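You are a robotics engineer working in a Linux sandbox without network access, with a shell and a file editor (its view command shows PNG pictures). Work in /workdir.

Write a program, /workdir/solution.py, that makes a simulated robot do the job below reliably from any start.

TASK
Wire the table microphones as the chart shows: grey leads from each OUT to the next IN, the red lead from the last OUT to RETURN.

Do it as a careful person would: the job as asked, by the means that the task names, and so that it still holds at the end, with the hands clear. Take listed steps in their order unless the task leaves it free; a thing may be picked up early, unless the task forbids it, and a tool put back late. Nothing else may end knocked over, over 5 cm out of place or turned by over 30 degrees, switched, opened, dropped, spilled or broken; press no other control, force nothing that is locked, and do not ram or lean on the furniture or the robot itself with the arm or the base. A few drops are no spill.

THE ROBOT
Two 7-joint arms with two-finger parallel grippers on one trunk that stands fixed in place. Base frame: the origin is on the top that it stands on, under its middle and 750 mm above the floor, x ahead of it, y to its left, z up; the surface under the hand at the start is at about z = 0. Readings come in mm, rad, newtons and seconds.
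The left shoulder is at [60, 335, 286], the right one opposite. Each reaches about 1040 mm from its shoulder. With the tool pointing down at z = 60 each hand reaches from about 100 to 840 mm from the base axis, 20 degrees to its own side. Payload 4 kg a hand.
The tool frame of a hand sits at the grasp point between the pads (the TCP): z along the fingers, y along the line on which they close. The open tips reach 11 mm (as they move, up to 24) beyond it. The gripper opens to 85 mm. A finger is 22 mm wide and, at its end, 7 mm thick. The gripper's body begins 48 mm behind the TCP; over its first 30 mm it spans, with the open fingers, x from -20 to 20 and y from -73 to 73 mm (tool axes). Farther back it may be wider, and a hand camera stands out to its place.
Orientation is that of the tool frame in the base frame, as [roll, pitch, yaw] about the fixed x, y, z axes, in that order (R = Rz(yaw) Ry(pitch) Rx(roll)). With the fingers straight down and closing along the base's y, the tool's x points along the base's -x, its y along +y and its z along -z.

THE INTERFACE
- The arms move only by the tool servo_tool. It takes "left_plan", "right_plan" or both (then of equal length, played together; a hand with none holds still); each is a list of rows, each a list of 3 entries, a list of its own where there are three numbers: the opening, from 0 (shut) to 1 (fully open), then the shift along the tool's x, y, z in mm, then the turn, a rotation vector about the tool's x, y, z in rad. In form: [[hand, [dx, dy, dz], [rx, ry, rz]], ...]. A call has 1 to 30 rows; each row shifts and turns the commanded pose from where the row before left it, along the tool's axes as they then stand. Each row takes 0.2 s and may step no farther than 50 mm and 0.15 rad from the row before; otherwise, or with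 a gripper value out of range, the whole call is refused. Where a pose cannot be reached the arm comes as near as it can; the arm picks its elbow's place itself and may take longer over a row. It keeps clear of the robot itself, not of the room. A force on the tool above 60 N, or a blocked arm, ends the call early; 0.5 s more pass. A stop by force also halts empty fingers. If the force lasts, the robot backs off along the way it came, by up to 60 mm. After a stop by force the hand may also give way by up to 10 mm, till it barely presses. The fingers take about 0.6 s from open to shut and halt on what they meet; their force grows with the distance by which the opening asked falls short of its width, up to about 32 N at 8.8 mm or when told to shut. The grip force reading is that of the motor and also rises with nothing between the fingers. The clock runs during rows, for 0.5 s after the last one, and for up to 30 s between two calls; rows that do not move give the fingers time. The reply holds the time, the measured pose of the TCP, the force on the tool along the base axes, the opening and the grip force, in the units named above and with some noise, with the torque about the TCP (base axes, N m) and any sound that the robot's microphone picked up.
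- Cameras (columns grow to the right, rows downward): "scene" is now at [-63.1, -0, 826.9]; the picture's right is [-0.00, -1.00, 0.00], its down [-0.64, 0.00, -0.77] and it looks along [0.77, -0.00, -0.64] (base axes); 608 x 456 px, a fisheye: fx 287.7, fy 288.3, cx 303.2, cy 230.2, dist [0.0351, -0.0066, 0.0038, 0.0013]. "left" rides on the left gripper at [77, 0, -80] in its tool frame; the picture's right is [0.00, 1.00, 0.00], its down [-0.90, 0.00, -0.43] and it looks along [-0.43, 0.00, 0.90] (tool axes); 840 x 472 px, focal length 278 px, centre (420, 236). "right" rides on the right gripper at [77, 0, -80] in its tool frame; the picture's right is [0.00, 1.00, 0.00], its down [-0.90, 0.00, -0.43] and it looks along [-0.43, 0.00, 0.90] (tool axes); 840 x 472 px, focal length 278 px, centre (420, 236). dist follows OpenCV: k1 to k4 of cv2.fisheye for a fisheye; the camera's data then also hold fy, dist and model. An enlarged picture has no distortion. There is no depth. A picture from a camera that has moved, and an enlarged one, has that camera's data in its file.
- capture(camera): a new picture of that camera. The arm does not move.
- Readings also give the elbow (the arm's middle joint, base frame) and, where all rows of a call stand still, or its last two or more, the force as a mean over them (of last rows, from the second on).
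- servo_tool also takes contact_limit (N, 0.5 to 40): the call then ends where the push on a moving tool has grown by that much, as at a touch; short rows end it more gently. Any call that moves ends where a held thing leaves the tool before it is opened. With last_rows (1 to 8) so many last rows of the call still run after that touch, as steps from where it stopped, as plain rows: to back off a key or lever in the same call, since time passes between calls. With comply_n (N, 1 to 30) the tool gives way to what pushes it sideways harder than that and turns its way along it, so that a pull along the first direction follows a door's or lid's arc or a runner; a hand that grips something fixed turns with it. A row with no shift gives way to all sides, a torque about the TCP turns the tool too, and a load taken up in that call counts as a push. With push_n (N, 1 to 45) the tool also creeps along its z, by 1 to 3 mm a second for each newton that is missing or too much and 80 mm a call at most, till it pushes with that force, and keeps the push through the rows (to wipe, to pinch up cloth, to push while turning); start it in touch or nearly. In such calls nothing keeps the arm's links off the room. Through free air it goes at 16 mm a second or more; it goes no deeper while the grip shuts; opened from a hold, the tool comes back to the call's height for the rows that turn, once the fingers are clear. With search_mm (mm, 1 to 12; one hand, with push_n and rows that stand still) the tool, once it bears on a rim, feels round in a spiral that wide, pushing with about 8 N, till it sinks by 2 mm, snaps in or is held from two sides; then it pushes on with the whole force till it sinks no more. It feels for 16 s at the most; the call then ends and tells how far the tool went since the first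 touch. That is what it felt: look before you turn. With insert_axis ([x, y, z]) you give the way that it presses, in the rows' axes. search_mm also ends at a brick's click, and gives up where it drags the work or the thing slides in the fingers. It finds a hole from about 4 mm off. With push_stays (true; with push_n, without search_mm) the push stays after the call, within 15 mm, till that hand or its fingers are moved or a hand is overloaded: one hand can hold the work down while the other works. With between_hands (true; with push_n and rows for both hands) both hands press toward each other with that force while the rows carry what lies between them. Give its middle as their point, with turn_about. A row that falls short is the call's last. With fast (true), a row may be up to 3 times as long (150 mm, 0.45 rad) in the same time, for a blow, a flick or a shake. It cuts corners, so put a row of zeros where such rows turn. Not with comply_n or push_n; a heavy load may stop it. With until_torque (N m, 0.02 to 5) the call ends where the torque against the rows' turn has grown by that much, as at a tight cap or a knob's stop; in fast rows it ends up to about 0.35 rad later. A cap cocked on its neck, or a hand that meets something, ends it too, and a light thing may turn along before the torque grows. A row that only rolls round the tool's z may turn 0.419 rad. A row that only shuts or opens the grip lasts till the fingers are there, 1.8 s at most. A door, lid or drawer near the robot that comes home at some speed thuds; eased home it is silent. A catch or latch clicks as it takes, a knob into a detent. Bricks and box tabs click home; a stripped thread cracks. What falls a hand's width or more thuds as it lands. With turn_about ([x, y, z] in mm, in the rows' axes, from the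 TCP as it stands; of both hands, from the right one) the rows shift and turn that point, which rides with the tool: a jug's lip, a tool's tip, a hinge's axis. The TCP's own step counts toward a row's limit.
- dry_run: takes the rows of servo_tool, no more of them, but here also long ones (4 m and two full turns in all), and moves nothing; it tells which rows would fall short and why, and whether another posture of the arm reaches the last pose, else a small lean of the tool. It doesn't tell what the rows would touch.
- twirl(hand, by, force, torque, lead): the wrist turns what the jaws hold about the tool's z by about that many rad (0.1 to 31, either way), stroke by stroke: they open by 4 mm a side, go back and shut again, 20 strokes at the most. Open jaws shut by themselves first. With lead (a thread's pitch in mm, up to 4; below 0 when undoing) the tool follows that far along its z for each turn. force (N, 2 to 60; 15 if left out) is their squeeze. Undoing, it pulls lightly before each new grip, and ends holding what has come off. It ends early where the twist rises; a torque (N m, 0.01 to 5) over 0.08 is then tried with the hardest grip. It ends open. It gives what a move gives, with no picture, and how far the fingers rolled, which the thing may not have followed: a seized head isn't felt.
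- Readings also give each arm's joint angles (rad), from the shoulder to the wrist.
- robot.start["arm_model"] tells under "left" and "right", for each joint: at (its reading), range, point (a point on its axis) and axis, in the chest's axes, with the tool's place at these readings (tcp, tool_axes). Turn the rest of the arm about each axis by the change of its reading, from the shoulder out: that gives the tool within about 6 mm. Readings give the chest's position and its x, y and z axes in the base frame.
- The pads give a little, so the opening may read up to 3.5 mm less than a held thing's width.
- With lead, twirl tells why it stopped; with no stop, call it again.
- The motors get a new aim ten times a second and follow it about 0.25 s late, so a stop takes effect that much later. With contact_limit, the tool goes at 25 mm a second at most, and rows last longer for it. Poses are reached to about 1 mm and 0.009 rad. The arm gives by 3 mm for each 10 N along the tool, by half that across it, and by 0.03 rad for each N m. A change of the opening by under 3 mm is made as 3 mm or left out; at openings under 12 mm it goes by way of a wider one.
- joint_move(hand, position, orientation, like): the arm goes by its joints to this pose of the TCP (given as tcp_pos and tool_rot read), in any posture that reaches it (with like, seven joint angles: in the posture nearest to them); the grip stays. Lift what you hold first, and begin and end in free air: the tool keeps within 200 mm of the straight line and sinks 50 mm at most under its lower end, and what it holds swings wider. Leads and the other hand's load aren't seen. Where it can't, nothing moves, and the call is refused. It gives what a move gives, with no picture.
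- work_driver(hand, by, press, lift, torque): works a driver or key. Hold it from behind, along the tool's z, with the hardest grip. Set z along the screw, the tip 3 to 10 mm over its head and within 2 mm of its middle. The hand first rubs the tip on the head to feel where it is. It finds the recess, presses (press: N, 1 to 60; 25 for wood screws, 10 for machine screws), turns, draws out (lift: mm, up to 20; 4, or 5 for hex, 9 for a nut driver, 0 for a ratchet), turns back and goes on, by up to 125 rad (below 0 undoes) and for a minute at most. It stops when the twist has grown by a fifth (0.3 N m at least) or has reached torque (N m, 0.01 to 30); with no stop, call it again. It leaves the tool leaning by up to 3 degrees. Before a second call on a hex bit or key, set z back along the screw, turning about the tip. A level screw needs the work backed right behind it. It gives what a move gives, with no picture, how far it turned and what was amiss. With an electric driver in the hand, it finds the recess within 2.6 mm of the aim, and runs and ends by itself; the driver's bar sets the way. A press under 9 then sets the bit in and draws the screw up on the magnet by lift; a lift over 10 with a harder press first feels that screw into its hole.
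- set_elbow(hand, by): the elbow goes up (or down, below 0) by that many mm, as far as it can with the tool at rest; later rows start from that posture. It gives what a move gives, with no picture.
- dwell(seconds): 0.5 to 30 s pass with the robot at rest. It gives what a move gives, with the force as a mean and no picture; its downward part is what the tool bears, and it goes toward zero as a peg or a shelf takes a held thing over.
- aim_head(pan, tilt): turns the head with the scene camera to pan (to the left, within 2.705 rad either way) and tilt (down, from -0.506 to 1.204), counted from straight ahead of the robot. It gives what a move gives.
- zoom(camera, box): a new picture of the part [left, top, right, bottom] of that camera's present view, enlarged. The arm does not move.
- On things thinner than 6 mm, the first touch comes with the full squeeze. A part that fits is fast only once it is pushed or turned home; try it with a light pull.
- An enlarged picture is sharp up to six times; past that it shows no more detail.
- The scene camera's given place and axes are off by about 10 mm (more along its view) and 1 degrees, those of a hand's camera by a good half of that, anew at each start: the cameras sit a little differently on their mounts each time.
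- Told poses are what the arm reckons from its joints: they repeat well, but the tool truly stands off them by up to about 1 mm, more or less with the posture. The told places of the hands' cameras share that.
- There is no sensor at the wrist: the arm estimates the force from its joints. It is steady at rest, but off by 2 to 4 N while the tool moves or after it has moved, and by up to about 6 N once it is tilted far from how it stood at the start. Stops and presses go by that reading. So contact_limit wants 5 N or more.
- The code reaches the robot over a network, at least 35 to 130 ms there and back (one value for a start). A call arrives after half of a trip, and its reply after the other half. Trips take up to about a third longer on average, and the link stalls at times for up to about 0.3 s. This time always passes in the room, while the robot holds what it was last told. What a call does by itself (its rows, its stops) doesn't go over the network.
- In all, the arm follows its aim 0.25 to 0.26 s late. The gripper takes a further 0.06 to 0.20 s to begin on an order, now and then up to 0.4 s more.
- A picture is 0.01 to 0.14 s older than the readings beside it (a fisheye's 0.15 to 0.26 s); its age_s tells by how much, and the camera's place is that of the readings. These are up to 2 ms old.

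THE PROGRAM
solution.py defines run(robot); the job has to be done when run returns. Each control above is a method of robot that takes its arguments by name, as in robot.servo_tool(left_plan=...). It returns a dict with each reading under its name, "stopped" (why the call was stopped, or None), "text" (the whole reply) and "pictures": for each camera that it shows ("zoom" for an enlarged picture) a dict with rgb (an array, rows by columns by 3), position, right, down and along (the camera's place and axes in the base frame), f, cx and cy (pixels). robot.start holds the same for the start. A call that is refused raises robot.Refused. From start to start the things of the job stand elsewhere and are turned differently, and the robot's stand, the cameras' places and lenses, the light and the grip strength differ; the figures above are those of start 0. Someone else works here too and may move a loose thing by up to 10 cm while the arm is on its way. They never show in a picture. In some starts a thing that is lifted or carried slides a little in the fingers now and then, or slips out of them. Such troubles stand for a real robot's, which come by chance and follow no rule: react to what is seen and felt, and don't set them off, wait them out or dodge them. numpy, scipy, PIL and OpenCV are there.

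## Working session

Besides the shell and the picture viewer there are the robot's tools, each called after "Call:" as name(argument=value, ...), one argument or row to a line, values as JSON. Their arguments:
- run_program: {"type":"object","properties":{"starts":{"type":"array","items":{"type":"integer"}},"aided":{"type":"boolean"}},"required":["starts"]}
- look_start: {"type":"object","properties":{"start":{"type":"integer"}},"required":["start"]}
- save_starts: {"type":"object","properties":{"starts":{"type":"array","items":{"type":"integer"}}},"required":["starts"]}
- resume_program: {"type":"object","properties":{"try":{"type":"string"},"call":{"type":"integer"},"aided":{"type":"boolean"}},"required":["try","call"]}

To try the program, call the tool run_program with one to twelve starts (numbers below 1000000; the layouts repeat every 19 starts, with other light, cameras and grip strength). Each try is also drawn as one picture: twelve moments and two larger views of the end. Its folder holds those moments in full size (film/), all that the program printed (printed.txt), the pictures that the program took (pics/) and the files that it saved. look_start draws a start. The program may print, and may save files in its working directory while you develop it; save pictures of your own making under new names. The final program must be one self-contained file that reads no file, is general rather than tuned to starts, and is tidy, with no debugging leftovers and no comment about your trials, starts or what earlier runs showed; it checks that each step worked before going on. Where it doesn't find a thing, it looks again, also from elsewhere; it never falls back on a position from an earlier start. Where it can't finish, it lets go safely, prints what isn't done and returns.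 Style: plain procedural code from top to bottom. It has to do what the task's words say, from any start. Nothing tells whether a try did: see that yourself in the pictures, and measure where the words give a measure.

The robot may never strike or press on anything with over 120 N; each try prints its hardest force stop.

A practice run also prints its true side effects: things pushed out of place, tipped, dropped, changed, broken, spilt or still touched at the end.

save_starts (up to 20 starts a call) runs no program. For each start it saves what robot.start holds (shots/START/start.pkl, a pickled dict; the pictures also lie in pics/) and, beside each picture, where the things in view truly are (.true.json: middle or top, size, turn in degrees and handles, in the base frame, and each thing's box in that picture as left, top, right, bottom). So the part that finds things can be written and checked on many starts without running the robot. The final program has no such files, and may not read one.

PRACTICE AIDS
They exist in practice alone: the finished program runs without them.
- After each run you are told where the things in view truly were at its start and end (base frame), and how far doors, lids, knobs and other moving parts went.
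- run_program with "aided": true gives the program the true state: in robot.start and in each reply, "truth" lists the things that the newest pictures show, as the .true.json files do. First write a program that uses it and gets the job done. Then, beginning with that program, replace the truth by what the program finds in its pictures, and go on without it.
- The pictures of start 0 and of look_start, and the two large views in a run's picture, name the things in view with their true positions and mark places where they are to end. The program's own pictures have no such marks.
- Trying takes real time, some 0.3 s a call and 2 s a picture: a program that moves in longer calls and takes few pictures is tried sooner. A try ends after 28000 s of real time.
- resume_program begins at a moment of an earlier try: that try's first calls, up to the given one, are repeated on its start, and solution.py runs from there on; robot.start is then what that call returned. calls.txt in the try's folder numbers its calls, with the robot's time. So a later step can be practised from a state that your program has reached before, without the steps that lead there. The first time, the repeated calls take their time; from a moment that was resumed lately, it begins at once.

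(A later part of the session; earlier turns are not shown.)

```bash
cd /workdir && ls . src dev runs && cat build.sh && cat src/10_head.py
```

```text
.:
__pycache__
build.sh
dev
dump.py
pics
runs
shots
solution.py
src
start0

dev:
ba1.py
ba2.py
base.py
c1.py
cal.pkl
common.py
e1.py
e2.py
e3.py
e4.py
e5.py
e6.py
e7.py
e8.py
g1.py
g2.py
hook.py
hooked.txt
k1.py
k2.py
k3.py
k4.py
mkresume.py
pl1.py
sheet.py
sl.sh
t_fing.py
t_row.py
t_row2.py
t_sur.py
v_inhand.py
x1.py
x2.py

runs:
002_start2
003_start0
004_start0
005_start0
006_start0
007_start0
008_start0
009_start0
009_start1
009_start11
009_start15
009_start2
009_start3
010_start0
010_start1
010_start2
010_start3
010_start4
010_start5
010_start6
010_start7
010_start8
010_start9
011_start0
011_start2
012_start10
012_start11
012_start13
012_start15
012_start16
012_start6
013_start0
014_start0
015_start16
016_start16
017_start16
018_start16
019_start0
019_start15

src:
10_head.py
20_row.py
25_leads.py
30_move.py
40_job.py
#!/bin/bash
# build.sh [final]
cd /workdir
cat src/*.py > solution.py
if [ "$1" != final ]; then
  echo "_HOOKED = '$(cat dev/hooked.txt)'" >> solution.py
  [ -n "$1" ] && cat "$1" >> solution.py
  cat dev/hook.py >> solution.py
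fi
python -m py_compile solution.py && wc -l solution.py
"""Wire CONTROL, MIC 1, MIC 2 and MIC 3 into one ring.

For each socket one hand picks up the plug and pushes it in till it snaps,
while the other hand holds the box down. Lengths are in mm, angles in rad.
"""
import itertools

import cv2
import numpy as np
from scipy.spatial.transform import Rotation

UP = np.array([0.0, 0.0, 1.0])
HANDS = ('left', 'right')
SIDE = {'left': 1.0, 'right': -1.0}
UPPER_ARM, FOREARM, WRIST = 421.0, 314.0, 310.0
CRUISE = 330.0
HOVER = 60.0
FRONT_GAP = 30.0
HOLD_FORCE = 24
VIEWPOINTS = ((0, 0), (0, 90), (120, 0), (0, -90), (0, 260), (0, -260))

# A box's own axes start on the table under the middle of its front: inward, left, up.
BOXES = ('CONTROL', 'MIC 1', 'MIC 2', 'MIC 3')
BOX_WIDTH = {'CONTROL': 160.0, 'MIC 1': 130.0, 'MIC 2': 130.0, 'MIC 3': 130.0}
BOX_DEPTH = {'CONTROL': 130.0, 'MIC 1': 116.0, 'MIC 2': 116.0, 'MIC 3': 116.0}
SOCKET_SIDE = {'CONTROL': 40.0, 'MIC 1': 33.0, 'MIC 2': 33.0, 'MIC 3': 33.0}
BOX_TOP = 66.0
LABEL_DEPTH = 44.0
SOCKET_HEIGHT = 30.0
SOCKET_FRAME = (11.6, 9.6)
SOCKET_HOLE = (6.5, 4.5)
GOOSENECK = np.array([[77, -24, 66, 9], [77, -24, 145, 6], [86, -24, 168, 6],
                      [130, -24, 218, 10], [150, -24, 235, 18]], float)
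KNOB = np.array([[90, -40, 68, 17]], float)

# The sockets in the order of the chart; each lead joins two that follow each other.
SOCKETS = (('CONTROL', 'OUT'), ('MIC 1', 'IN'), ('MIC 1', 'OUT'), ('MIC 2', 'IN'),
           ('MIC 2', 'OUT'), ('MIC 3', 'IN'), ('MIC 3', 'OUT'), ('CONTROL', 'RETURN'))

# A plug's own axes start in the middle of its body: toward the tip, left, up.
BODY = np.array([13.0, 7.5, 6.5])
TIP_END = 25.0
BOOT_END = -24.0
LYING_HEIGHT = 5.5
GREY_CABLE = 270.0
CABLE_STEP = 3.0

# The hand camera's nominal place and axes, and the finger tips, in the tool frame.
CAMERA_AT = np.array([77.0, 0.0, -80.0])
CAMERA_AXES = np.array([[0.0, 1.0, 0.0], [-0.9026, 0.0, -0.4305], [-0.4305, 0.0, 0.9026]])
OPEN_TIP = 10.5
SHUT_TIP = 23.3

# The hand as rounded blocks in the tool frame: middle, half sizes, rounding.
HAND_SHAPE = np.array([[0, 0, 2, 11, 20, 21, 0], [0, 0, -32, 16, 42, 18, 0], [0, 0, -72, 10, 58, 17, 10],
                       [0, 0, -230, 0, 0, 105, 44], [-44, 0, -101, 13, 15, 19, 0], [60, 0, -99, 37, 14, 16, 0],
                       [57, 0, -152, 13, 35, 6, 10]], float)


class Miss(Exception):
    """A step did not work; the hands clear away and the program looks again."""


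# ---------------------------------------------------------------- the chart

def colour_of(socket):
    return 'red' if SOCKETS.index(socket) >= 6 else 'grey'


def partner_of(socket):
    return SOCKETS[SOCKETS.index(socket) ^ 1]


def socket_side(socket):
    return SOCKET_SIDE[socket[0]] * (-1 if socket[1] == 'OUT' else 1)


# ---------------------------------------------------------------- geometry

def direction(angle):
    return np.array([np.cos(angle), np.sin(angle), 0.0])


def bearing(vector):
    return np.arctan2(vector[1], vector[0])


def wrap(angle):
    return (angle + np.pi) % (2 * np.pi) - np.pi


def turned(rotation_vector):
    return Rotation.from_rotvec(rotation_vector).as_matrix()


def to_world(pose, points):
    """Points given in the own axes of a thing that stands at pose (x, y, heading)."""
    return np.asarray(points, float) @ turned(UP * pose[2]).T + [pose[0], pose[1], 0.0]


def beyond(pose, ahead, left=0.0):
    return np.r_[to_world(pose, [ahead, left, 0.0])[:2], pose[2]]


def to_own(pose, points):
    return (np.asarray(points, float) - [pose[0], pose[1], 0.0]) @ turned(UP * pose[2])


def corners(xs, ys, zs):
    return np.array(list(itertools.product(xs, ys, zs)), float)


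def tool_axes(stance):
    """A stance is a hand's (x, y, z, heading, lean, roll).

    The fingers point down, with the camera behind them; lean tips them toward the heading, roll to its left.
    """
    return Rotation.from_euler('ZXY', [stance[3], stance[5], -stance[4]]).as_matrix() * [-1.0, 1.0, -1.0]


def stance_with(tool_point, place, heading, lean=0.0, roll=0.0):
    """The stance that brings a point of the tool frame to a place."""
    stance = np.r_[place, heading, lean, roll]
    stance[:3] -= tool_axes(stance) @ tool_point
    return stance


def shifted(stance, shift):
    return stance + np.r_[shift, 0.0, 0.0, 0.0]


def project(view, points):
    seen = (np.asarray(points, float) - view['at']) @ view['axes'].T
    return view['f'] * seen[..., :2] / np.maximum(seen[..., 2:], 1.0) + view['centre']


def on_level(view, pixels, height):
    """Where the rays through these pixels meet a level plane."""
    flat = (np.asarray(pixels, float) - view['centre']) / view['f']
    rays = np.concatenate([flat, np.ones_like(flat[..., :1])], -1) @ view['axes']
    return view['at'] + rays * (height - view['at'][2]) / np.minimum(rays[..., 2:], -1e-3)


def sample(image, pixels, outside=0.0):
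    pixels = np.asarray(pixels, np.float32)
    flat = pixels.reshape(-1, 2)
    padded = np.concatenate([flat, np.zeros((-len(flat) % 512, 2), np.float32)])
    values = cv2.remap(image, padded.reshape(-1, 512, 2), None, cv2.INTER_LINEAR,
                       borderMode=cv2.BORDER_CONSTANT, borderValue=(outside,) * 3)
    return values.reshape((-1,) + image.shape[2:])[:len(flat)].reshape(pixels.shape[:-1] + image.shape[2:])


def blur(image, sigma):
    return cv2.GaussianBlur(image.astype(np.float32), (0, 0), sigma)


def ramp(value, low, high):
    return np.clip((value - low) / (high - low), 0.0, 1.0)


# ---------------------------------------------------------------- fitting outlines to pictures

def edge(start, end, brighter, count):
    """Points on a straight edge, each with the edge's run and the way to its brighter side."""
    points = np.linspace(start, end, count)
    run = (points[-1] - points[0]) / np.linalg.norm(points[-1] - points[0])
    return np.stack([points, points + 0.1 * run, points + 0.1 * np.asarray(brighter, float)], 1)


def edge_normals(pixels):
    run, side = pixels[..., 1, :] - pixels[..., 0, :], pixels[..., 2, :] - pixels[..., 0, :]
    normals = np.stack([-run[..., 1], run[..., 0]], -1)
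    normals /= np.linalg.norm(normals, axis=-1, keepdims=True) + 1e-12
    return normals * np.sign((normals * side).sum(-1, keepdims=True))


def edge_contrast(image, pixels, gap):
    """How much brighter the picture is on the brighter side of each edge point."""
    step = edge_normals(pixels) * gap
    return np.nan_to_num(sample(image, pixels[..., 0, :] + step, np.nan)
                         - sample(image, pixels[..., 0, :] - step, np.nan))


def fit_edges(image, edges, locate, guess, spread, reaches, least):
    """Adjust the values that locate(values, points) takes till the edges lie on the picture's.

    Returns the values and, for each edge point, whether the picture bears it out.
    """
    guess, spread = np.asarray(guess, float), np.asarray(spread, float)
    values = guess.copy()
    for reach in reaches:
        pixels = locate(values, edges)
        at, normals = pixels[:, 0], edge_normals(pixels)
        steps = np.arange(-reach - 1.5, reach + 1.6, 0.5)
        profile = sample(image, at[:, None] + steps[:, None] * normals[:, None], np.nan)
        rise = np.nan_to_num(profile[:, 6:] - profile[:, :-6])
        steps = steps[3:-3]
        peak = np.argmax(rise * (1 - 0.5 * (steps / reach) ** 2), 1)
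        strength = rise[np.arange(len(rise)), peak]
        near = np.clip(rise - 0.6 * strength[:, None], 0, None) * (np.abs(steps - steps[peak, None]) <= 3)
        offset = (near * steps).sum(1) / (near.sum(1) + 1e-9)
        slopes = np.stack([((locate(values + 1e-3 * row, edges[:, 0]) - at) * normals).sum(1) * 1e3
                           for row in np.diag(spread)], 1)
        change = np.zeros(len(values))
        for scale in np.geomspace(reach, max(0.7, reach / 8), 6):
            weight = (strength > least) / (1 + ((offset - slopes @ change) / scale) ** 2) ** 2 / 4
            change = np.linalg.solve(slopes.T * weight @ slopes + np.eye(len(values)),
                                     slopes.T * weight @ offset - (values - guess) / spread)
        values = values + change * spread
    return values, (strength > least) & (np.abs(offset - slopes @ change) < 1.8)


def finger_edges(width):
    edges = []
    for side in (1, -1):
        inner, outer = side * width / 2, side * (width / 2 + 6.0)
        edges += [edge([-11, inner, OPEN_TIP - 35], [-11, inner, OPEN_TIP - 6], [0, -side, 0], 24),
                  edge([-6, inner, OPEN_TIP], [6, inner, OPEN_TIP], [0, -side, 0], 12),
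                  edge([9.0, inner + side * 1.5, OPEN_TIP - 0.8], [9.0, outer - side, OPEN_TIP - 0.8], [1, 0, 1], 12),
                  edge([11, outer, OPEN_TIP - 10], [11, outer, OPEN_TIP - 5], [0, side, 0], 6)]
    return np.concatenate(edges)


def fit_camera_mount(picture, width):
    """The camera's true place and axes in the tool frame, from where it sees the open fingers."""
    pivot = np.array([0.0, 0.0, OPEN_TIP])

    def mount(values):
        turn = turned(values[3:])
        return pivot + turn @ (CAMERA_AT + values[:3] - pivot), CAMERA_AXES @ turn.T

    def locate(values, points):
        at, axes = mount(values)
        return project({'at': at, 'axes': axes, 'f': picture['f'],
                        'centre': np.array([picture['cx'], picture['cy']]) - 0.5}, points)

    grey = blur(picture['rgb'].mean(2), 1.0)
    light = np.clip(grey / np.percentile(grey, 70), 0.0, 0.8)
    edges = finger_edges(width)
    shifts = corners(*[np.arange(-20, 21, 1.5)] * 3)
    pixels = np.stack([locate(np.zeros(6), edges[::3] - shift) for shift in shifts])
    best = shifts[np.argmax(np.minimum(edge_contrast(light, pixels, 6.0), 0.35).sum(1))]
    values, good = fit_edges(light, edges, locate, np.r_[best, 0, 0, 0], [8, 8, 8, 0.006, 0.006, 0.006],
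                             (10, 6, 3, 3), 0.08)
    return mount(values) if min(part.mean() for part in np.split(good, 2)) > 0.55 else None
```

```bash
cd /workdir && cat src/30_move.py
```

```text
# ---------------------------------------------------------------- moving the arms

def other(hand):
    return HANDS[1 - HANDS.index(hand)]


def order(rig, control, **arguments):
    rig['reply'] = getattr(rig['robot'], control)(**arguments)
    return rig['reply']


def reading(rig, hand, name):
    return np.array(rig['reply'][hand + '_' + name], float)


def stance_of(rig, hand):
    axes = Rotation.from_euler('xyz', reading(rig, hand, 'tool_rot')).as_matrix()
    heading, roll, pitch = Rotation.from_matrix(axes * [-1.0, 1.0, -1.0]).as_euler('ZXY')
    return np.r_[reading(rig, hand, 'tcp_pos'), heading, -pitch, roll]


def between(stances, step, turn):
    """The stances with as many between them as keep each step this small."""
    steps = [stances[0]]
    for start, end in zip(stances, stances[1:]):
        count = max(np.linalg.norm((end - start)[:3]) / step, np.abs(end - start)[3:].sum() / turn, 1)
        steps += list(np.linspace(start, end, int(np.ceil(count)) + 1)[1:])
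    return steps


def rows_for(stances, opening):
    rows = []
    for start, end in zip(stances, stances[1:]):
        back = tool_axes(start).T
        rows.append([opening, (back @ (end - start)[:3]).tolist(),
                     Rotation.from_matrix(back @ tool_axes(end)).as_rotvec().tolist()])
    return rows


def chained(start, stances):
    """The start and the stances after it, each turned to by the short way."""
    stances = np.array([start, *stances])
    stances[:, 3] = np.unwrap(stances[:, 3])
    return stances


def follow(rig, hand, way, step=45.0, rest=0, **options):
    """Go along a way that begins where the hand is, then rest for some rows; tells whether nothing stopped it."""
    steps = between(way, step, min(0.14, step / 150))
    rows = rows_for(steps + steps[-1:] * rest, rig['opening'][hand])
    for first in range(0, len(rows), 30):
        if order(rig, 'servo_tool', **{hand + '_plan': rows[first:first + 30]}, **options)['stopped']:
            return False
    return True


def move(rig, hand, stances, **options):
    return follow(rig, hand, chained(stance_of(rig, hand), stances), **options)


def set_fingers(rig, hand, opening):
    rig['opening'][hand] = opening
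    order(rig, 'servo_tool', **{hand + '_plan': [[opening, [0, 0, 0], [0, 0, 0]]] * 2})


def settle(rig, hand, stance):
    """Work off what is left of the way to a stance."""
    for _ in range(4):
        now, goal = chained(stance_of(rig, hand), [stance])
        if np.linalg.norm((goal - now)[:3]) < 0.6:
            break
        move(rig, hand, [now + 0.6 * (goal - now)], rest=1)


def shoulder_of(rig, hand):
    start = rig['robot'].start
    return np.array(start['chest position']) + start['arm_model'][hand]['point'][1]


def arm_span(rig, hand, stance):
    """The way from the shoulder to the wrist."""
    return stance[:3] - WRIST * tool_axes(stance)[:, 2] - shoulder_of(rig, hand)


def in_span(rig, hand, stances):
    return all(245 < np.linalg.norm(arm_span(rig, hand, stance)) < 728 for stance in stances)


def raised(rig, hand, stance, height):
    """The stance at this height at least, drawn in toward the shoulder as far as the arm needs."""
    stance = shifted(stance, UP * max(height - stance[2], 0.0))
    span = arm_span(rig, hand, stance)
    excess = np.linalg.norm(span[:2]) - np.sqrt(max(715 ** 2 - span[2] ** 2, 0.0))
    return shifted(stance, -direction(bearing(span)) * max(excess, 0.0))


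def arm_bearing(rig, hand, stance):
    return bearing(arm_span(rig, hand, stance))


def wrist_bend(rig, hand, stance):
    """The angle between the forearm and the hand, with the elbow up. A nearly straight wrist moves wildly."""
    span = arm_span(rig, hand, stance)
    length = np.linalg.norm(span)
    droop = np.arccos(np.clip((length ** 2 + FOREARM ** 2 - UPPER_ARM ** 2) / (2 * length * FOREARM), -1, 1))
    slope = np.arcsin(span[2] / length) - droop
    return np.arccos((direction(bearing(span)) * np.cos(slope) + UP * np.sin(slope)) @ tool_axes(stance)[:, 2])


def winding_at(rig, hand, stance):
    """The hand's heading counted from the arm's. The wrist has its stops at none and at a full turn."""
    return (stance[3] - arm_bearing(rig, hand, stance)) % (2 * np.pi)


def parking(rig, hand, winding):
    stance = np.array([330.0, SIDE[hand] * 280.0, 400.0, 0.0, 0.0, 0.0])
    return stance + [0, 0, 0, arm_bearing(rig, hand, stance) + winding, 0, 0]


def windings(rig, hand, stances):
    """How far the wrist may be wound for these stances, the better choice first."""
    turns = np.unwrap([winding_at(rig, hand, stance) for stance in stances])
    middle, spread = (turns.max() + turns.min()) / 2 % (2 * np.pi), np.ptp(turns) / 2
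    return [each for each in (middle, middle - 2 * np.pi * np.sign(middle - np.pi))
            if abs(each - np.pi) + spread < np.pi + 0.6]


def wound(rig, hand):
    return np.pi - SIDE[hand] * reading(rig, hand, 'joint angles')[6]


def box_balls(rig, solid=True):
    """Balls (x, y, z, radius) that fill what stands on the boxes and, if solid, the boxes and their plugs."""
    balls = []
    for name, pose in rig['boxes'].items():
        side, depth = BOX_WIDTH[name] / 2, BOX_DEPTH[name]
        block = corners(np.linspace(0, depth, 11), np.linspace(-side, side, 13), np.linspace(10, BOX_TOP, 4))
        plugs = corners(np.arange(-40, 0, 6), [socket_side(each) for each in rig['seated'] if each[0] == name],
                        [SOCKET_HEIGHT]).reshape(-1, 3)
        rising = KNOB if name == 'CONTROL' else np.linspace(GOOSENECK[:-1], GOOSENECK[1:], 9).reshape(-1, 4)
        for points, radius in ((rising[:, :3], rising[:, 3]), (block, 0.0), (plugs, 5.0))[:3 if solid else 1]:
            balls.append(np.c_[to_world(pose, points), np.full(len(points), radius)])
    return np.concatenate(balls)


def hand_balls(stance):
    balls = []
    for block in HAND_SHAPE:
        points = block[:3] + corners(*[np.linspace(-half, half, int(np.ceil(half / 6)) + 1) for half in block[3:6]])
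        balls.append(np.c_[stance[:3] + points @ tool_axes(stance).T, np.full(len(points), block[6])])
    return np.concatenate(balls)


def clearance(balls, stances):
    """The least distance between the balls and a hand at these stances, up to 50 mm."""
    least = 50.0
    for stance in stances:
        own = (balls[:, :3] - stance[:3]) @ tool_axes(stance)
        near = (np.abs(own[:, :2]).max(1) < 190) & (own[:, 2] < 100)
        outside = np.maximum(np.abs(own[near, None] - HAND_SHAPE[:, :3]) - HAND_SHAPE[:, 3:6], 0.0)
        least = np.min(np.linalg.norm(outside, axis=-1) - HAND_SHAPE[:, 6] - balls[near, 3:], initial=least)
    return least


def way_to(rig, hand, goal, winding, neighbour):
    """Stances from where the hand is to the goal, as low as the boxes and the other hand's stance allow, or None.

    Long turns are made aloft.
    """
    start, goal = stance_of(rig, hand), goal.copy()
    here, there = arm_bearing(rig, hand, start), arm_bearing(rig, hand, goal)
    aim = start[3] + there - here + winding - wound(rig, hand)
    goal[3] = aim + wrap(goal[3] - aim)
    ways = [[start, raised(rig, hand, start, CRUISE), parking(rig, hand, start[3] - here),
             parking(rig, hand, goal[3] - there), raised(rig, hand, goal, CRUISE), goal]]
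    if abs(goal[3] - start[3]) < 2.4:
        ways = [[start, goal]] + [[start, raised(rig, hand, start, height), raised(rig, hand, goal, height), goal]
                                  for height in (130.0, CRUISE)] + ways
    balls = np.r_[box_balls(rig), hand_balls(neighbour)]
    needed = np.clip(clearance(balls, [start, goal]) - 3.0, 0.0, 20.0)
    return next((way for way in ways if clearance(balls, between(way, 20.0, 0.2)) > needed), None)


def travel(rig, hand, goal, winding=None, rest=0):
    winding = winding_at(rig, hand, goal) if winding is None else winding
    way = way_to(rig, hand, goal, winding, stance_of(rig, other(hand)))
    if way is None or not follow(rig, hand, way, rest=rest):
        raise Miss(f'the {hand} hand did not get through')


def way_to_park(rig, hand):
    """The way to the hand's place aloft, with the wrist wound much as it is; None if it is barred."""
    now, winding = stance_of(rig, hand), np.clip(wound(rig, hand), 1.0, 2 * np.pi - 1.0)
    goal = parking(rig, hand, winding)
    if np.linalg.norm((goal - now)[:3]) < 20:
        return [now, now]
    return way_to(rig, hand, goal, winding, stance_of(rig, other(hand)))


def park(rig, hand):
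    way = way_to_park(rig, hand)
    if way is None or (way[0] is not way[-1] and not follow(rig, hand, way)):
        raise Miss(f'the {hand} hand did not get clear')


def reachable(rig, *legs):
    """Whether the arms can go these ways (hand, stances from where it is), one after the other."""
    plans = {hand: [] for hand, _ in legs}
    for hand, way in legs:
        rows = rows_for(between(way, 700.0, 1.7), 0.3 if hand == legs[-1][0] else 0.0)
        for each, plan in plans.items():
            plan += rows if each == hand else [[0.0, [0, 0, 0], [0, 0, 0]]] * len(rows)
    try:
        return 'every row is in reach' in rig['robot'].dry_run(**{hand + '_plan': plans[hand] for hand in plans})
    except rig['robot'].Refused:
        return False


def route(rig, hand, work, before):
    """A winding and a way on which the hand gets through its work once the other has gone a way; or None."""
    for winding in windings(rig, hand, work) if before is not None and in_span(rig, hand, work) else ():
        way = way_to(rig, hand, work[0], winding, before[-1])
        if way is not None:
            way = [*way[:-1], *chained(way[-1], work[1:])]
            if reachable(rig, (other(hand), before), (hand, way)):
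                return winding, way
    return None


def look(rig, hand, target, span):
    """An enlarged picture that spans so many mm at the target, with the camera's place."""
    stance = stance_of(rig, hand)
    at, axes = rig['mount'][hand]
    view = {'at': stance[:3] + tool_axes(stance) @ at, 'axes': axes @ tool_axes(stance).T}
    whole = rig['robot'].start['pictures'][hand]
    size = np.array(whole['rgb'].shape[1::-1], float)
    middle = project({**view, 'f': whole['f'], 'centre': size / 2}, target)
    part = size * np.clip(whole['f'] * span / ((target - view['at']) @ view['axes'][2]) / size[0], 1 / 6, 1)
    corner = np.clip(middle - part / 2, 0, size - part)
    picture = rig['robot'].zoom(camera=hand, box=[*corner, *(corner + part)])['pictures']['zoom']
    return {**view, 'f': picture['f'], 'centre': np.array([picture['cx'], picture['cy']]) - 0.5,
            'rgb': picture['rgb'], 'stance': stance}
```

```bash
cd /workdir && cat src/40_job.py
```

```text
# ---------------------------------------------------------------- looking round

def seat_of(rig, socket, gap=0.0):
    """The pose of a plug that is home in this socket, or that many mm short of it."""
    return beyond(rig['boxes'][socket[0]], -BODY[0] - gap, socket_side(socket))


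def row_of(rig):
    """The pose of the whole row of boxes: the middle of their fronts, heading into them."""
    places = np.array([rig['boxes'][name][:2] for name in BOXES])
    return np.r_[places.mean(0), bearing(places[2:].sum(0) - places[:2].sum(0)) + np.pi / 2]


def hands_for(rig, place):
    """The hands whose shoulders are on the leads' side of the row, the nearer one first."""
    nearest = sorted(HANDS, key=lambda hand: np.linalg.norm(shoulder_of(rig, hand)[:2] - place[:2]))
    return [hand for hand in nearest if to_own(row_of(rig), shoulder_of(rig, hand))[0] < 0] or nearest


def locate_row(rig):
    """Lift both hands out of the head's sight and find the boxes roughly."""
    for hand in HANDS:
        now = stance_of(rig, hand)
        move(rig, hand, [raised(rig, hand, now, CRUISE), parking(rig, hand, np.clip(wound(rig, hand), 1.0, 5.3))])
    size = np.array(rig['robot'].start['pictures']['scene']['rgb'].shape[1::-1] * 2)
    for pan, tilt in ((0.0, 1.0), (-0.4, 0.9), (0.4, 0.9), (0.0, 0.7), (0.0, 1.2)):
        order(rig, 'aim_head', pan=pan, tilt=tilt)
        picture = rig['robot'].zoom(camera='scene', box=(size * [0.17, 0.13, 0.83, 0.79]).tolist())['pictures']['zoom']
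        boxes = find_row({'at': np.array(picture['position']), 'f': picture['f'], 'rgb': picture['rgb'],
                          'axes': np.array([picture['right'], picture['down'], picture['along']]),
                          'centre': np.array([picture['cx'], picture['cy']]) - 0.5})
        if boxes:
            return boxes
    raise Miss('the microphones were not found')


def calibrate(rig, hand):
    """Learn how a hand's camera sits on its mount, over the table before the row."""
    if hand in rig['mount']:
        return
    park(rig, other(hand))
    rig['opening'][hand] = 1.0
    row = row_of(rig)
    for before, aside in ((200, 0), (230, 70), (200, -70)):
        travel(rig, hand, np.r_[to_world(row, [-before, aside, 90]), row[2], 0, 0], rest=3)
        picture = rig['robot'].zoom(camera=hand, box=[220, 230, 620, 455])['pictures']['zoom']
        mount = fit_camera_mount(picture, float(reading(rig, hand, 'grip_width')))
        if mount:
            rig['mount'][hand] = mount
            return
    raise Miss(f'the {hand} camera did not make out its fingers')


def review_box(rig, view, name):
    """Bring a box's pose up to date, and see whether the plugs that snapped into it are still there."""
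    pose, plugged = rig['boxes'][name], [each for each in rig['snapped'] if each[0] == name]
    found = find_box(view, name, pose)
    if found is not None and (not plugged or np.linalg.norm(found[:2] - pose[:2]) > 12):
        found = fit_box(view, name, found)
        rig['boxes'][name] = pose if found is None else found
    for socket in plugged if found is not None else ():
        seated = is_seated(view, colour_of(socket), seat_of(rig, socket))
        if seated is not None:
            rig['seated'] = rig['seated'] | {socket} if seated else rig['seated'] - {socket}


def survey(rig, socket, viewpoint):
    """Look from above at the table before a socket; gives a map of it and the view."""
    row = row_of(rig)
    ends = [socket] if colour_of(socket) == 'red' else [socket, partner_of(socket)]
    aside = np.clip(np.mean([to_own(row, seat_of(rig, end) * [1, 1, 0])[1] for end in ends]), -190, 190)
    back, shift = VIEWPOINTS[viewpoint % len(VIEWPOINTS)]
    middle = np.array([-115.0 - back, np.clip(aside + shift, -230, 230), 0.0])
    hand = hands_for(rig, to_world(row, middle))[0]
    calibrate(rig, hand)
    park(rig, other(hand))
    rig['opening'][hand] = 1.0
    camera = to_world(row, middle + [min(back, 60) - 135, 0, 400])
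    travel(rig, hand, stance_with(CAMERA_AT, camera, row[2], 0.15 - min(back, 60) / 400), rest=2)
    view = look(rig, hand, to_world(row, middle), 760)
    for name in BOXES:
        if abs(to_own(row, rig['boxes'][name] * [1, 1, 0])[1] - middle[1]) < 280 and not back:
            review_box(rig, view, name)
    return map_table(view, rig['boxes'], beyond(row, middle[0] - 200, middle[1] - 350), 420, 700), view


def choose_plug(rig, socket, table, view):
    """The loose plug that belongs in this socket, and the run of its cable.

    The plug is None where the run is known but not, for certain, the plug at its end.
    """
    colour, partner = colour_of(socket), partner_of(socket)
    row, seat = row_of(rig), seat_of(rig, socket)
    taken = [on_level(view, project(view, to_world(seat_of(rig, each), [-5, 0, SOCKET_HEIGHT])), LYING_HEIGHT)
             for each in rig['seated']]
    plugs = [plug for plug in find_plugs(table, colour, np.arange(-np.pi, np.pi, np.pi / 18))
             if all(np.linalg.norm(plug[:2] - place[:2]) > 16 for place in taken)]
    certain = True
    if colour == 'red':
        plugs.sort(key=lambda plug: np.linalg.norm(plug[:2] - seat[:2]))
    elif partner not in rig['seated']:
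        plugs.sort(key=lambda plug: np.sign(socket_side(socket)) * to_own(row, plug * [1, 1, 0])[1])
    else:
        boot = boot_of(seat_of(rig, partner))
        boot[:2] = on_level(view, project(view, np.r_[boot[:2], SOCKET_HEIGHT]), LYING_HEIGHT)[:2]
        steps = follow_cable(table, colour, boot, GREY_CABLE + 30)
        plugs.sort(key=lambda plug: link_cost(steps, plug))
        costs = [link_cost(steps, plug) for plug in plugs] + [np.inf, np.inf]
        count = int(GREY_CABLE / CABLE_STEP) - 8
        if costs[0] > steps[count - 1][1][0] + 25 or costs[0] > 60:
            if steps[count - 1][1][0] > 35:
                raise Miss('the lead could not be followed')
            return None, cable_run(steps, count)[::-1] + [0, 0, np.pi]
        certain = costs[1] - costs[0] > 10
    if not plugs:
        raise Miss(f'no loose {colour} plug is in sight')
    steps = follow_cable(table, colour, boot_of(plugs[0]), 260 if colour == 'red' else 100)
    return plugs[0] if certain else None, cable_run(steps, len(steps))


# ---------------------------------------------------------------- planning

def grasp_stance(plug, lean, height):
    """The stance whose finger tips hold a plug at this pose, their lowest corner at this height."""
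    tips = to_world(plug, [4 * lean - 7, 0, height + 11 * abs(np.sin(lean))])
    return stance_with([0, 0, SHUT_TIP - 0.3], tips, plug[2], lean)


def socket_stance(rig, socket, gap, lean, height):
    return grasp_stance(seat_of(rig, socket, gap), lean, height + SOCKET_HEIGHT - BODY[2])


def viewing_stance(rig, socket, lean):
    """Where the camera sees both sockets of the box between the open fingers."""
    return grasp_stance(beyond(rig['boxes'][socket[0]], -50), lean, 55.0)


def carrying(rig, socket, plug, lean, height):
    """The way of a held plug from the table to a little before its socket."""
    down, front = grasp_stance(plug, lean, height), socket_stance(rig, socket, FRONT_GAP, lean, height)
    return [down, shifted(down, UP * 48), shifted(front, UP * 24), front]


def insertion_works(rig, socket, plug, height):
    """Each hand and lean with room for the whole work on a plug, and the stances of that work."""
    balls = box_balls(rig)
    for hand, lean in itertools.product(hands_for(rig, seat_of(rig, socket)), (0.25, 0.1, 0.4, 0.0, 0.55, 0.7)):
        carry = carrying(rig, socket, plug, lean, height)
        work = chained(viewing_stance(rig, socket, lean),
                       [shifted(carry[0], UP * HOVER), *carry, socket_stance(rig, socket, -4.0, lean, height)])
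        if in_span(rig, hand, work) and clearance(balls, between(work[1:-1], 10.0, 0.1)) > 5:
            yield hand, lean, work


def holding_stances(rig, hand, socket, work):
    """Stances in which a hand's shut fingers bear on the socket's box, clear of the other's work; the best first."""
    name, box = socket[0], rig['boxes'][socket[0]]
    balls = np.concatenate([box_balls(rig, solid=False), hand_balls(work[0]), hand_balls(work[-1])])
    tilts = ((0.0, 0.0), (0.2, 0.0), (0.35, 0.0), (0.0, 0.25), (0.0, -0.25))
    ranked = []
    for turn in np.arange(0, 2 * np.pi, np.pi / 4):
        scored = []
        for depth, side, (lean, roll) in itertools.product(range(20, 96, 15), (-55, -35, 0, 25, 40, 55), tilts):
            tips = to_world(box, [depth, side, BOX_TOP + 11 * np.sin(lean) + 7 * abs(np.sin(roll))])
            stance = stance_with([0, 0, SHUT_TIP], tips, box[2] + turn, lean, roll)
            foot = to_own(box, tips + BOX_TOP * tool_axes(stance)[:, 2])
            if 15 < foot[0] < 100 and abs(foot[1]) < 56 and in_span(rig, hand, [stance]):
                strain = max(abs(winding_at(rig, hand, stance) - np.pi) - 2.2, 0.55 - wrist_bend(rig, hand, stance), 0)
                room = clearance(balls, [stance, shifted(stance, UP * 25)]) if strain < 0.3 else 0.0
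                if room > 6:
                    scored.append((abs(side - socket_side(socket)) / 20 + 15 * (lean + abs(roll)) + 30 * strain
                                   - min(room, 14), stance))
        ranked += sorted(scored, key=lambda each: each[0])[:1]
    return [stance for _, stance in sorted(ranked, key=lambda each: each[0])
            if clearance(hand_balls(stance), between(work, 15.0, 0.1)) > 5]


def plan_insertion(rig, socket, plug, height):
    """How one hand gets this plug home while the other holds the box, or None."""
    for hand, lean, work in insertion_works(rig, socket, plug, height):
        if not route(rig, hand, work, way_to_park(rig, other(hand))):
            continue
        for hold in holding_stances(rig, other(hand), socket, work):
            holder = route(rig, other(hand), [shifted(hold, UP * 25), hold], [stance_of(rig, hand)] * 2)
            worker = holder and route(rig, hand, work, holder[1])
            if worker:
                return {'hand': hand, 'lean': lean, 'height': height, 'winding': worker[0],
                        'hold': hold, 'hold winding': holder[0]}
    return None


def resting_place(rig, socket, table):
    """A bare place before the socket from which, give or take a little, a plug can be taken and pushed in."""
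    inner = -np.sign(socket_side(socket))
    places = [beyond(seat_of(rig, socket), -gap, inner * aside) for gap in (55, 40, 85, 120) for aside in (22, 0, -25)]
    places.sort(key=lambda place: beside(table, 'taken', place, 0, 22) > 0.05)
    return next((place for place in places if plan_insertion(rig, socket, beyond(place, -15), 1.8)), None)


def plan_shift(rig, start, goal, height, lift, turns):
    """How a hand takes a plug or a cable at one pose and lays it down at another, or None."""
    balls = box_balls(rig)
    for lean, turn, hand in itertools.product((0.1, -0.15, 0.4, -0.4, 0.65), turns, hands_for(rig, start)):
        first, last = [grasp_stance(pose + [0, 0, turn], lean, height) for pose in (start, goal)]
        work = chained(shifted(first, UP * HOVER), [first, shifted(first, UP * lift), shifted(last, UP * lift),
                                                    last, shifted(last, UP * HOVER)])
        if in_span(rig, hand, work) and clearance(balls, between(work, 10.0, 0.1)) > 5:
            found = route(rig, hand, work, way_to_park(rig, other(hand)))
            if found:
                return {'hand': hand, 'lean': lean, 'height': height, 'winding': found[0], 'work': work}
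    return None


def plan_pull(rig, socket, table, run):
    """How a hand takes the cable as near its plug as it can and draws it back along itself, or None."""
    anchor = boot_of(seat_of(rig, partner_of(socket)))[:2]
    for index, length in itertools.product(range(7, len(run) - 4, 6), (100, 60)):
        spot = np.r_[run[index, :2], bearing(run[index - 3] - run[index + 3])]
        goal = beyond(spot, -length)
        if beside(table, 'taken', beyond(spot, -6), 5, 15) > 0.05 or beside(table, 'bulky', spot, 15, 30) > 0.03:
            continue
        if (colour_of(socket) == 'grey' and partner_of(socket) in rig['seated']
                and np.linalg.norm(goal[:2] - anchor) > GREY_CABLE - index * CABLE_STEP - 40):
            continue
        plan = plan_shift(rig, spot, goal, 0.3, 5.0, (0.0, np.pi))
        if plan:
            return plan
    return None


# ---------------------------------------------------------------- handling

def hold_down(rig, hand, stance, winding):
    rig['opening'][hand] = 0.0
    travel(rig, hand, shifted(stance, UP * 25), winding)
    move(rig, hand, [shifted(stance, UP * 6), shifted(stance, -UP * 8)], step=3.5, contact_limit=6)
    if abs(stance_of(rig, hand)[2] - stance[2]) > 4:
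        raise Miss('the holding hand did not meet the top of the box')
    order(rig, 'servo_tool', **{hand + '_plan': [[0.0, [0, 0, 0], [0, 0, 0]]] * 5}, push_n=HOLD_FORCE, push_stays=True)


def measure_box(rig, socket, plan):
    name, hand = socket[0], plan['hand']
    rig['opening'][hand] = 1.0
    travel(rig, hand, viewing_stance(rig, socket, plan['lean']), plan['winding'], rest=3)
    view = look(rig, hand, to_world(rig['boxes'][name], [0, 0, SOCKET_HEIGHT]), 170)
    pose = fit_box(view, name, rig['boxes'][name])
    if pose is None:
        raise Miss(f'the sockets of {name} are not where they were')
    rig['boxes'][name] = pose


def shut_on(rig, hand, stance):
    """Go down to a stance at the table and shut the fingers; gives the width of what they hold."""
    move(rig, hand, [shifted(stance, UP * 18)], step=25.0)
    move(rig, hand, [stance], step=5.0, rest=1, contact_limit=8)
    short = stance_of(rig, hand)[2] - stance[2]
    if short > 3.0:
        raise Miss('the fingers met something on the way down')
    settle(rig, hand, shifted(stance, UP * short))
    set_fingers(rig, hand, 0.0)
    return reading(rig, hand, 'grip_width')


def pick_plug(rig, colour, plug, plan):
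    """Look at the plug from close by and shut the fingers on it; gives its pose and the height of the tips."""
    hand, lean, height = plan['hand'], plan['lean'], plan['height']
    rig['opening'][hand] = 0.3
    travel(rig, hand, shifted(grasp_stance(plug, lean, height), UP * HOVER), plan['winding'], rest=3)
    view = look(rig, hand, to_world(plug, [-15, 0, LYING_HEIGHT]), 260)
    table = map_table(view, rig['boxes'], beyond(plug, -90, -60), 150, 120)
    near = [each for each in find_plugs(table, colour, np.arange(-0.4, 0.41, 0.04))
            if np.linalg.norm(each[:2] - plug[:2]) < 15]
    if not near:
        raise Miss('the plug is not where it was')
    down = grasp_stance(near[0], lean, height)
    rig['snagged'] = True
    if not 14.0 < shut_on(rig, hand, down) < 16.5:
        raise Miss('the fingers did not shut on the flanks of the plug')
    rig['snagged'] = False
    return near[0], height + stance_of(rig, hand)[2] - down[2]


def carry(rig, hand, stances):
    if not move(rig, hand, stances, step=15.0, rest=2) or reading(rig, hand, 'grip_width') < 14:
        raise Miss('the plug slipped out of the fingers')


def push_home(rig, hand, socket, lean, height):
    """Push the held plug into the socket; tells whether it snapped in."""
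    near, past = [socket_stance(rig, socket, gap, lean, height) for gap in (TIP_END - BODY[0] + 5, -16.0)]
    move(rig, hand, [near], step=4.0, rest=1)
    settle(rig, hand, near)
    for limit in (20, 27):
        here = stance_of(rig, hand)
        left = (past - here)[:3] @ direction(near[3])
        move(rig, hand, [shifted(here, left * direction(near[3]))], step=1.5, contact_limit=limit)
        if 'snap' in str(rig['reply'].get('heard')):
            return True
    return False


def plug_in(rig, socket, plug, plan):
    hand, lean = plan['hand'], plan['lean']
    calibrate(rig, hand)
    hold_down(rig, other(hand), plan['hold'], plan['hold winding'])
    measure_box(rig, socket, plan)
    plug, height = pick_plug(rig, colour_of(socket), plug, plan)
    rig['lay down'] = hand, [socket_stance(rig, socket, FRONT_GAP + 5, lean, height), grasp_stance(plug, lean, height)]
    carry(rig, hand, carrying(rig, socket, plug, lean, height)[1:])
    look(rig, hand, to_world(seat_of(rig, socket, FRONT_GAP), [5, 0, SOCKET_HEIGHT]), 100)
    if not push_home(rig, hand, socket, lean, height):
        raise Miss('the plug did not snap in')
    rig['lay down'] = None
    rig['snapped'].add(socket)
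    rig['seated'].add(socket)


def shift_plug(rig, socket, plug, plan):
    hand = plan['hand']
    calibrate(rig, hand)
    park(rig, other(hand))
    pick_plug(rig, colour_of(socket), plug, plan)
    carry(rig, hand, [shifted(stance_of(rig, hand), UP * 48), plan['work'][3], shifted(plan['work'][4], UP * 12)])
    move(rig, hand, [plan['work'][4]], step=5.0, contact_limit=6)


def pull_cable(rig, plan):
    hand, work = plan['hand'], plan['work']
    park(rig, other(hand))
    rig['opening'][hand] = 0.25
    travel(rig, hand, work[0], plan['winding'])
    if not 1.0 < shut_on(rig, hand, work[1]) < 11.0:
        raise Miss('the fingers did not get the cable')
    move(rig, hand, work[2:4], step=10.0)


def make_room(rig, socket):
    """Ease a box back and aside where one of its sockets lies too close to the robot's post for a hand."""
    name, box = socket[0], rig['boxes'][socket[0]]
    hand = hands_for(rig, box)[0]
    inward, aside = 20.0, -15.0 * np.sign(socket_side(socket))
    if rig['eased'][name] >= 2:
        raise Miss('no hand has room at the socket')
    for side in (-0.7 * aside, 0.0):
        work = [stance_with([-11, 0, SHUT_TIP], to_world(box, place), box[2], 0.2)
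                for place in ([-10, side, 70], [-10, side, 15], [0, side, 15], [inward, side + aside, 15],
                              [inward - 15, side + aside, 15])]
        found = route(rig, hand, work, way_to_park(rig, other(hand)))
        if found:
            park(rig, other(hand))
            rig['opening'][hand] = 0.0
            travel(rig, hand, work[0], found[0])
            rig['eased'][name] += 1
            if move(rig, hand, work[1:2], step=8.0, contact_limit=8):
                move(rig, hand, work[2:], step=3.0, contact_limit=25)
            plan = {'hand': hand, 'lean': 0.2, 'winding': found[0]}
            move(rig, hand, [shifted(stance_of(rig, hand), UP * 55)], step=15.0)
            rig['boxes'][name] = beyond(box, 0.95 * inward, 0.7 * aside) - [0, 0, 0.004 * aside]
            measure_box(rig, socket, plan)
            return
    raise Miss('no hand has room at the box')


def clear_away(rig):
    """Lay down a plug that is still held, and lift both hands off the work."""
    if rig['lay down']:
        hand, (out, down) = rig['lay down']
        rig['lay down'] = None
        if reading(rig, hand, 'grip_width') > 10:
            move(rig, hand, [out], step=6.0)
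            move(rig, hand, [shifted(out, UP * 24), shifted(down, UP * 48), shifted(down, UP * 12)], step=15.0)
            move(rig, hand, [down], step=5.0, contact_limit=6)
    for hand in HANDS:
        now = stance_of(rig, hand)
        if now[2] < 70:
            set_fingers(rig, hand, 0.32)
            move(rig, hand, [shifted(now, UP * 55 - 10 * direction(now[3]))], step=15.0)
    for hand in HANDS:
        now = stance_of(rig, hand)
        if clearance(box_balls(rig), [now]) < 6:
            move(rig, hand, [shifted(now, UP * 25)], step=12.0)
            park(rig, hand)


# ---------------------------------------------------------------- the job

def next_socket(rig):
    return next((socket for socket in SOCKETS if socket not in rig['seated']), None)


def serve(rig, socket, viewpoint):
    """One go at a socket: plug in the lead that belongs there, or take a step toward that."""
    table, view = survey(rig, socket, viewpoint)
    if socket != next_socket(rig):
        return
    plug, run = choose_plug(rig, socket, table, view)
    snagged, rig['snagged'] = rig['snagged'], False
    if plug is not None and not snagged and not is_covered(table, colour_of(socket), plug):
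        height = 4.6 if beside(table, 'taken', beyond(plug, -5), 12, 21) > 0.04 else 1.8
        plan = plan_insertion(rig, socket, plug, height)
        if plan:
            return plug_in(rig, socket, plug, plan)
        if not plan_insertion(rig, socket, seat_of(rig, socket, FRONT_GAP), height):
            return make_room(rig, socket)
        place = resting_place(rig, socket, table)
        plan = place is not None and plan_shift(rig, plug, place, height, 48.0, (0.0,))
        if plan:
            return shift_plug(rig, socket, plug, plan)
    plan = plan_pull(rig, socket, table, run)
    if not plan:
        raise Miss('the lead lies where no hand can take it')
    return pull_cable(rig, plan)


def run(robot):
    rig = {'robot': robot, 'reply': robot.start, 'opening': dict.fromkeys(HANDS, 1.0), 'mount': {},
           'snapped': set(), 'seated': set(), 'lay down': None, 'snagged': False, 'eased': dict.fromkeys(BOXES, 0)}
    rig['boxes'] = locate_row(rig)
    goes = dict.fromkeys(SOCKETS, 0)
    misses = 0
    while next_socket(rig) and goes[next_socket(rig)] < 7:
        socket = next_socket(rig)
        goes[socket] += 1
        try:
            clear_away(rig)
            serve(rig, socket, misses // 2)
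            misses = 0
        except Miss as miss:
            print(*socket, '-', miss)
            misses += 1
    clear_away(rig)
    for hand in HANDS:
        park(rig, hand)
    print('not done:', [each for each in SOCKETS if each not in rig['seated']])
```

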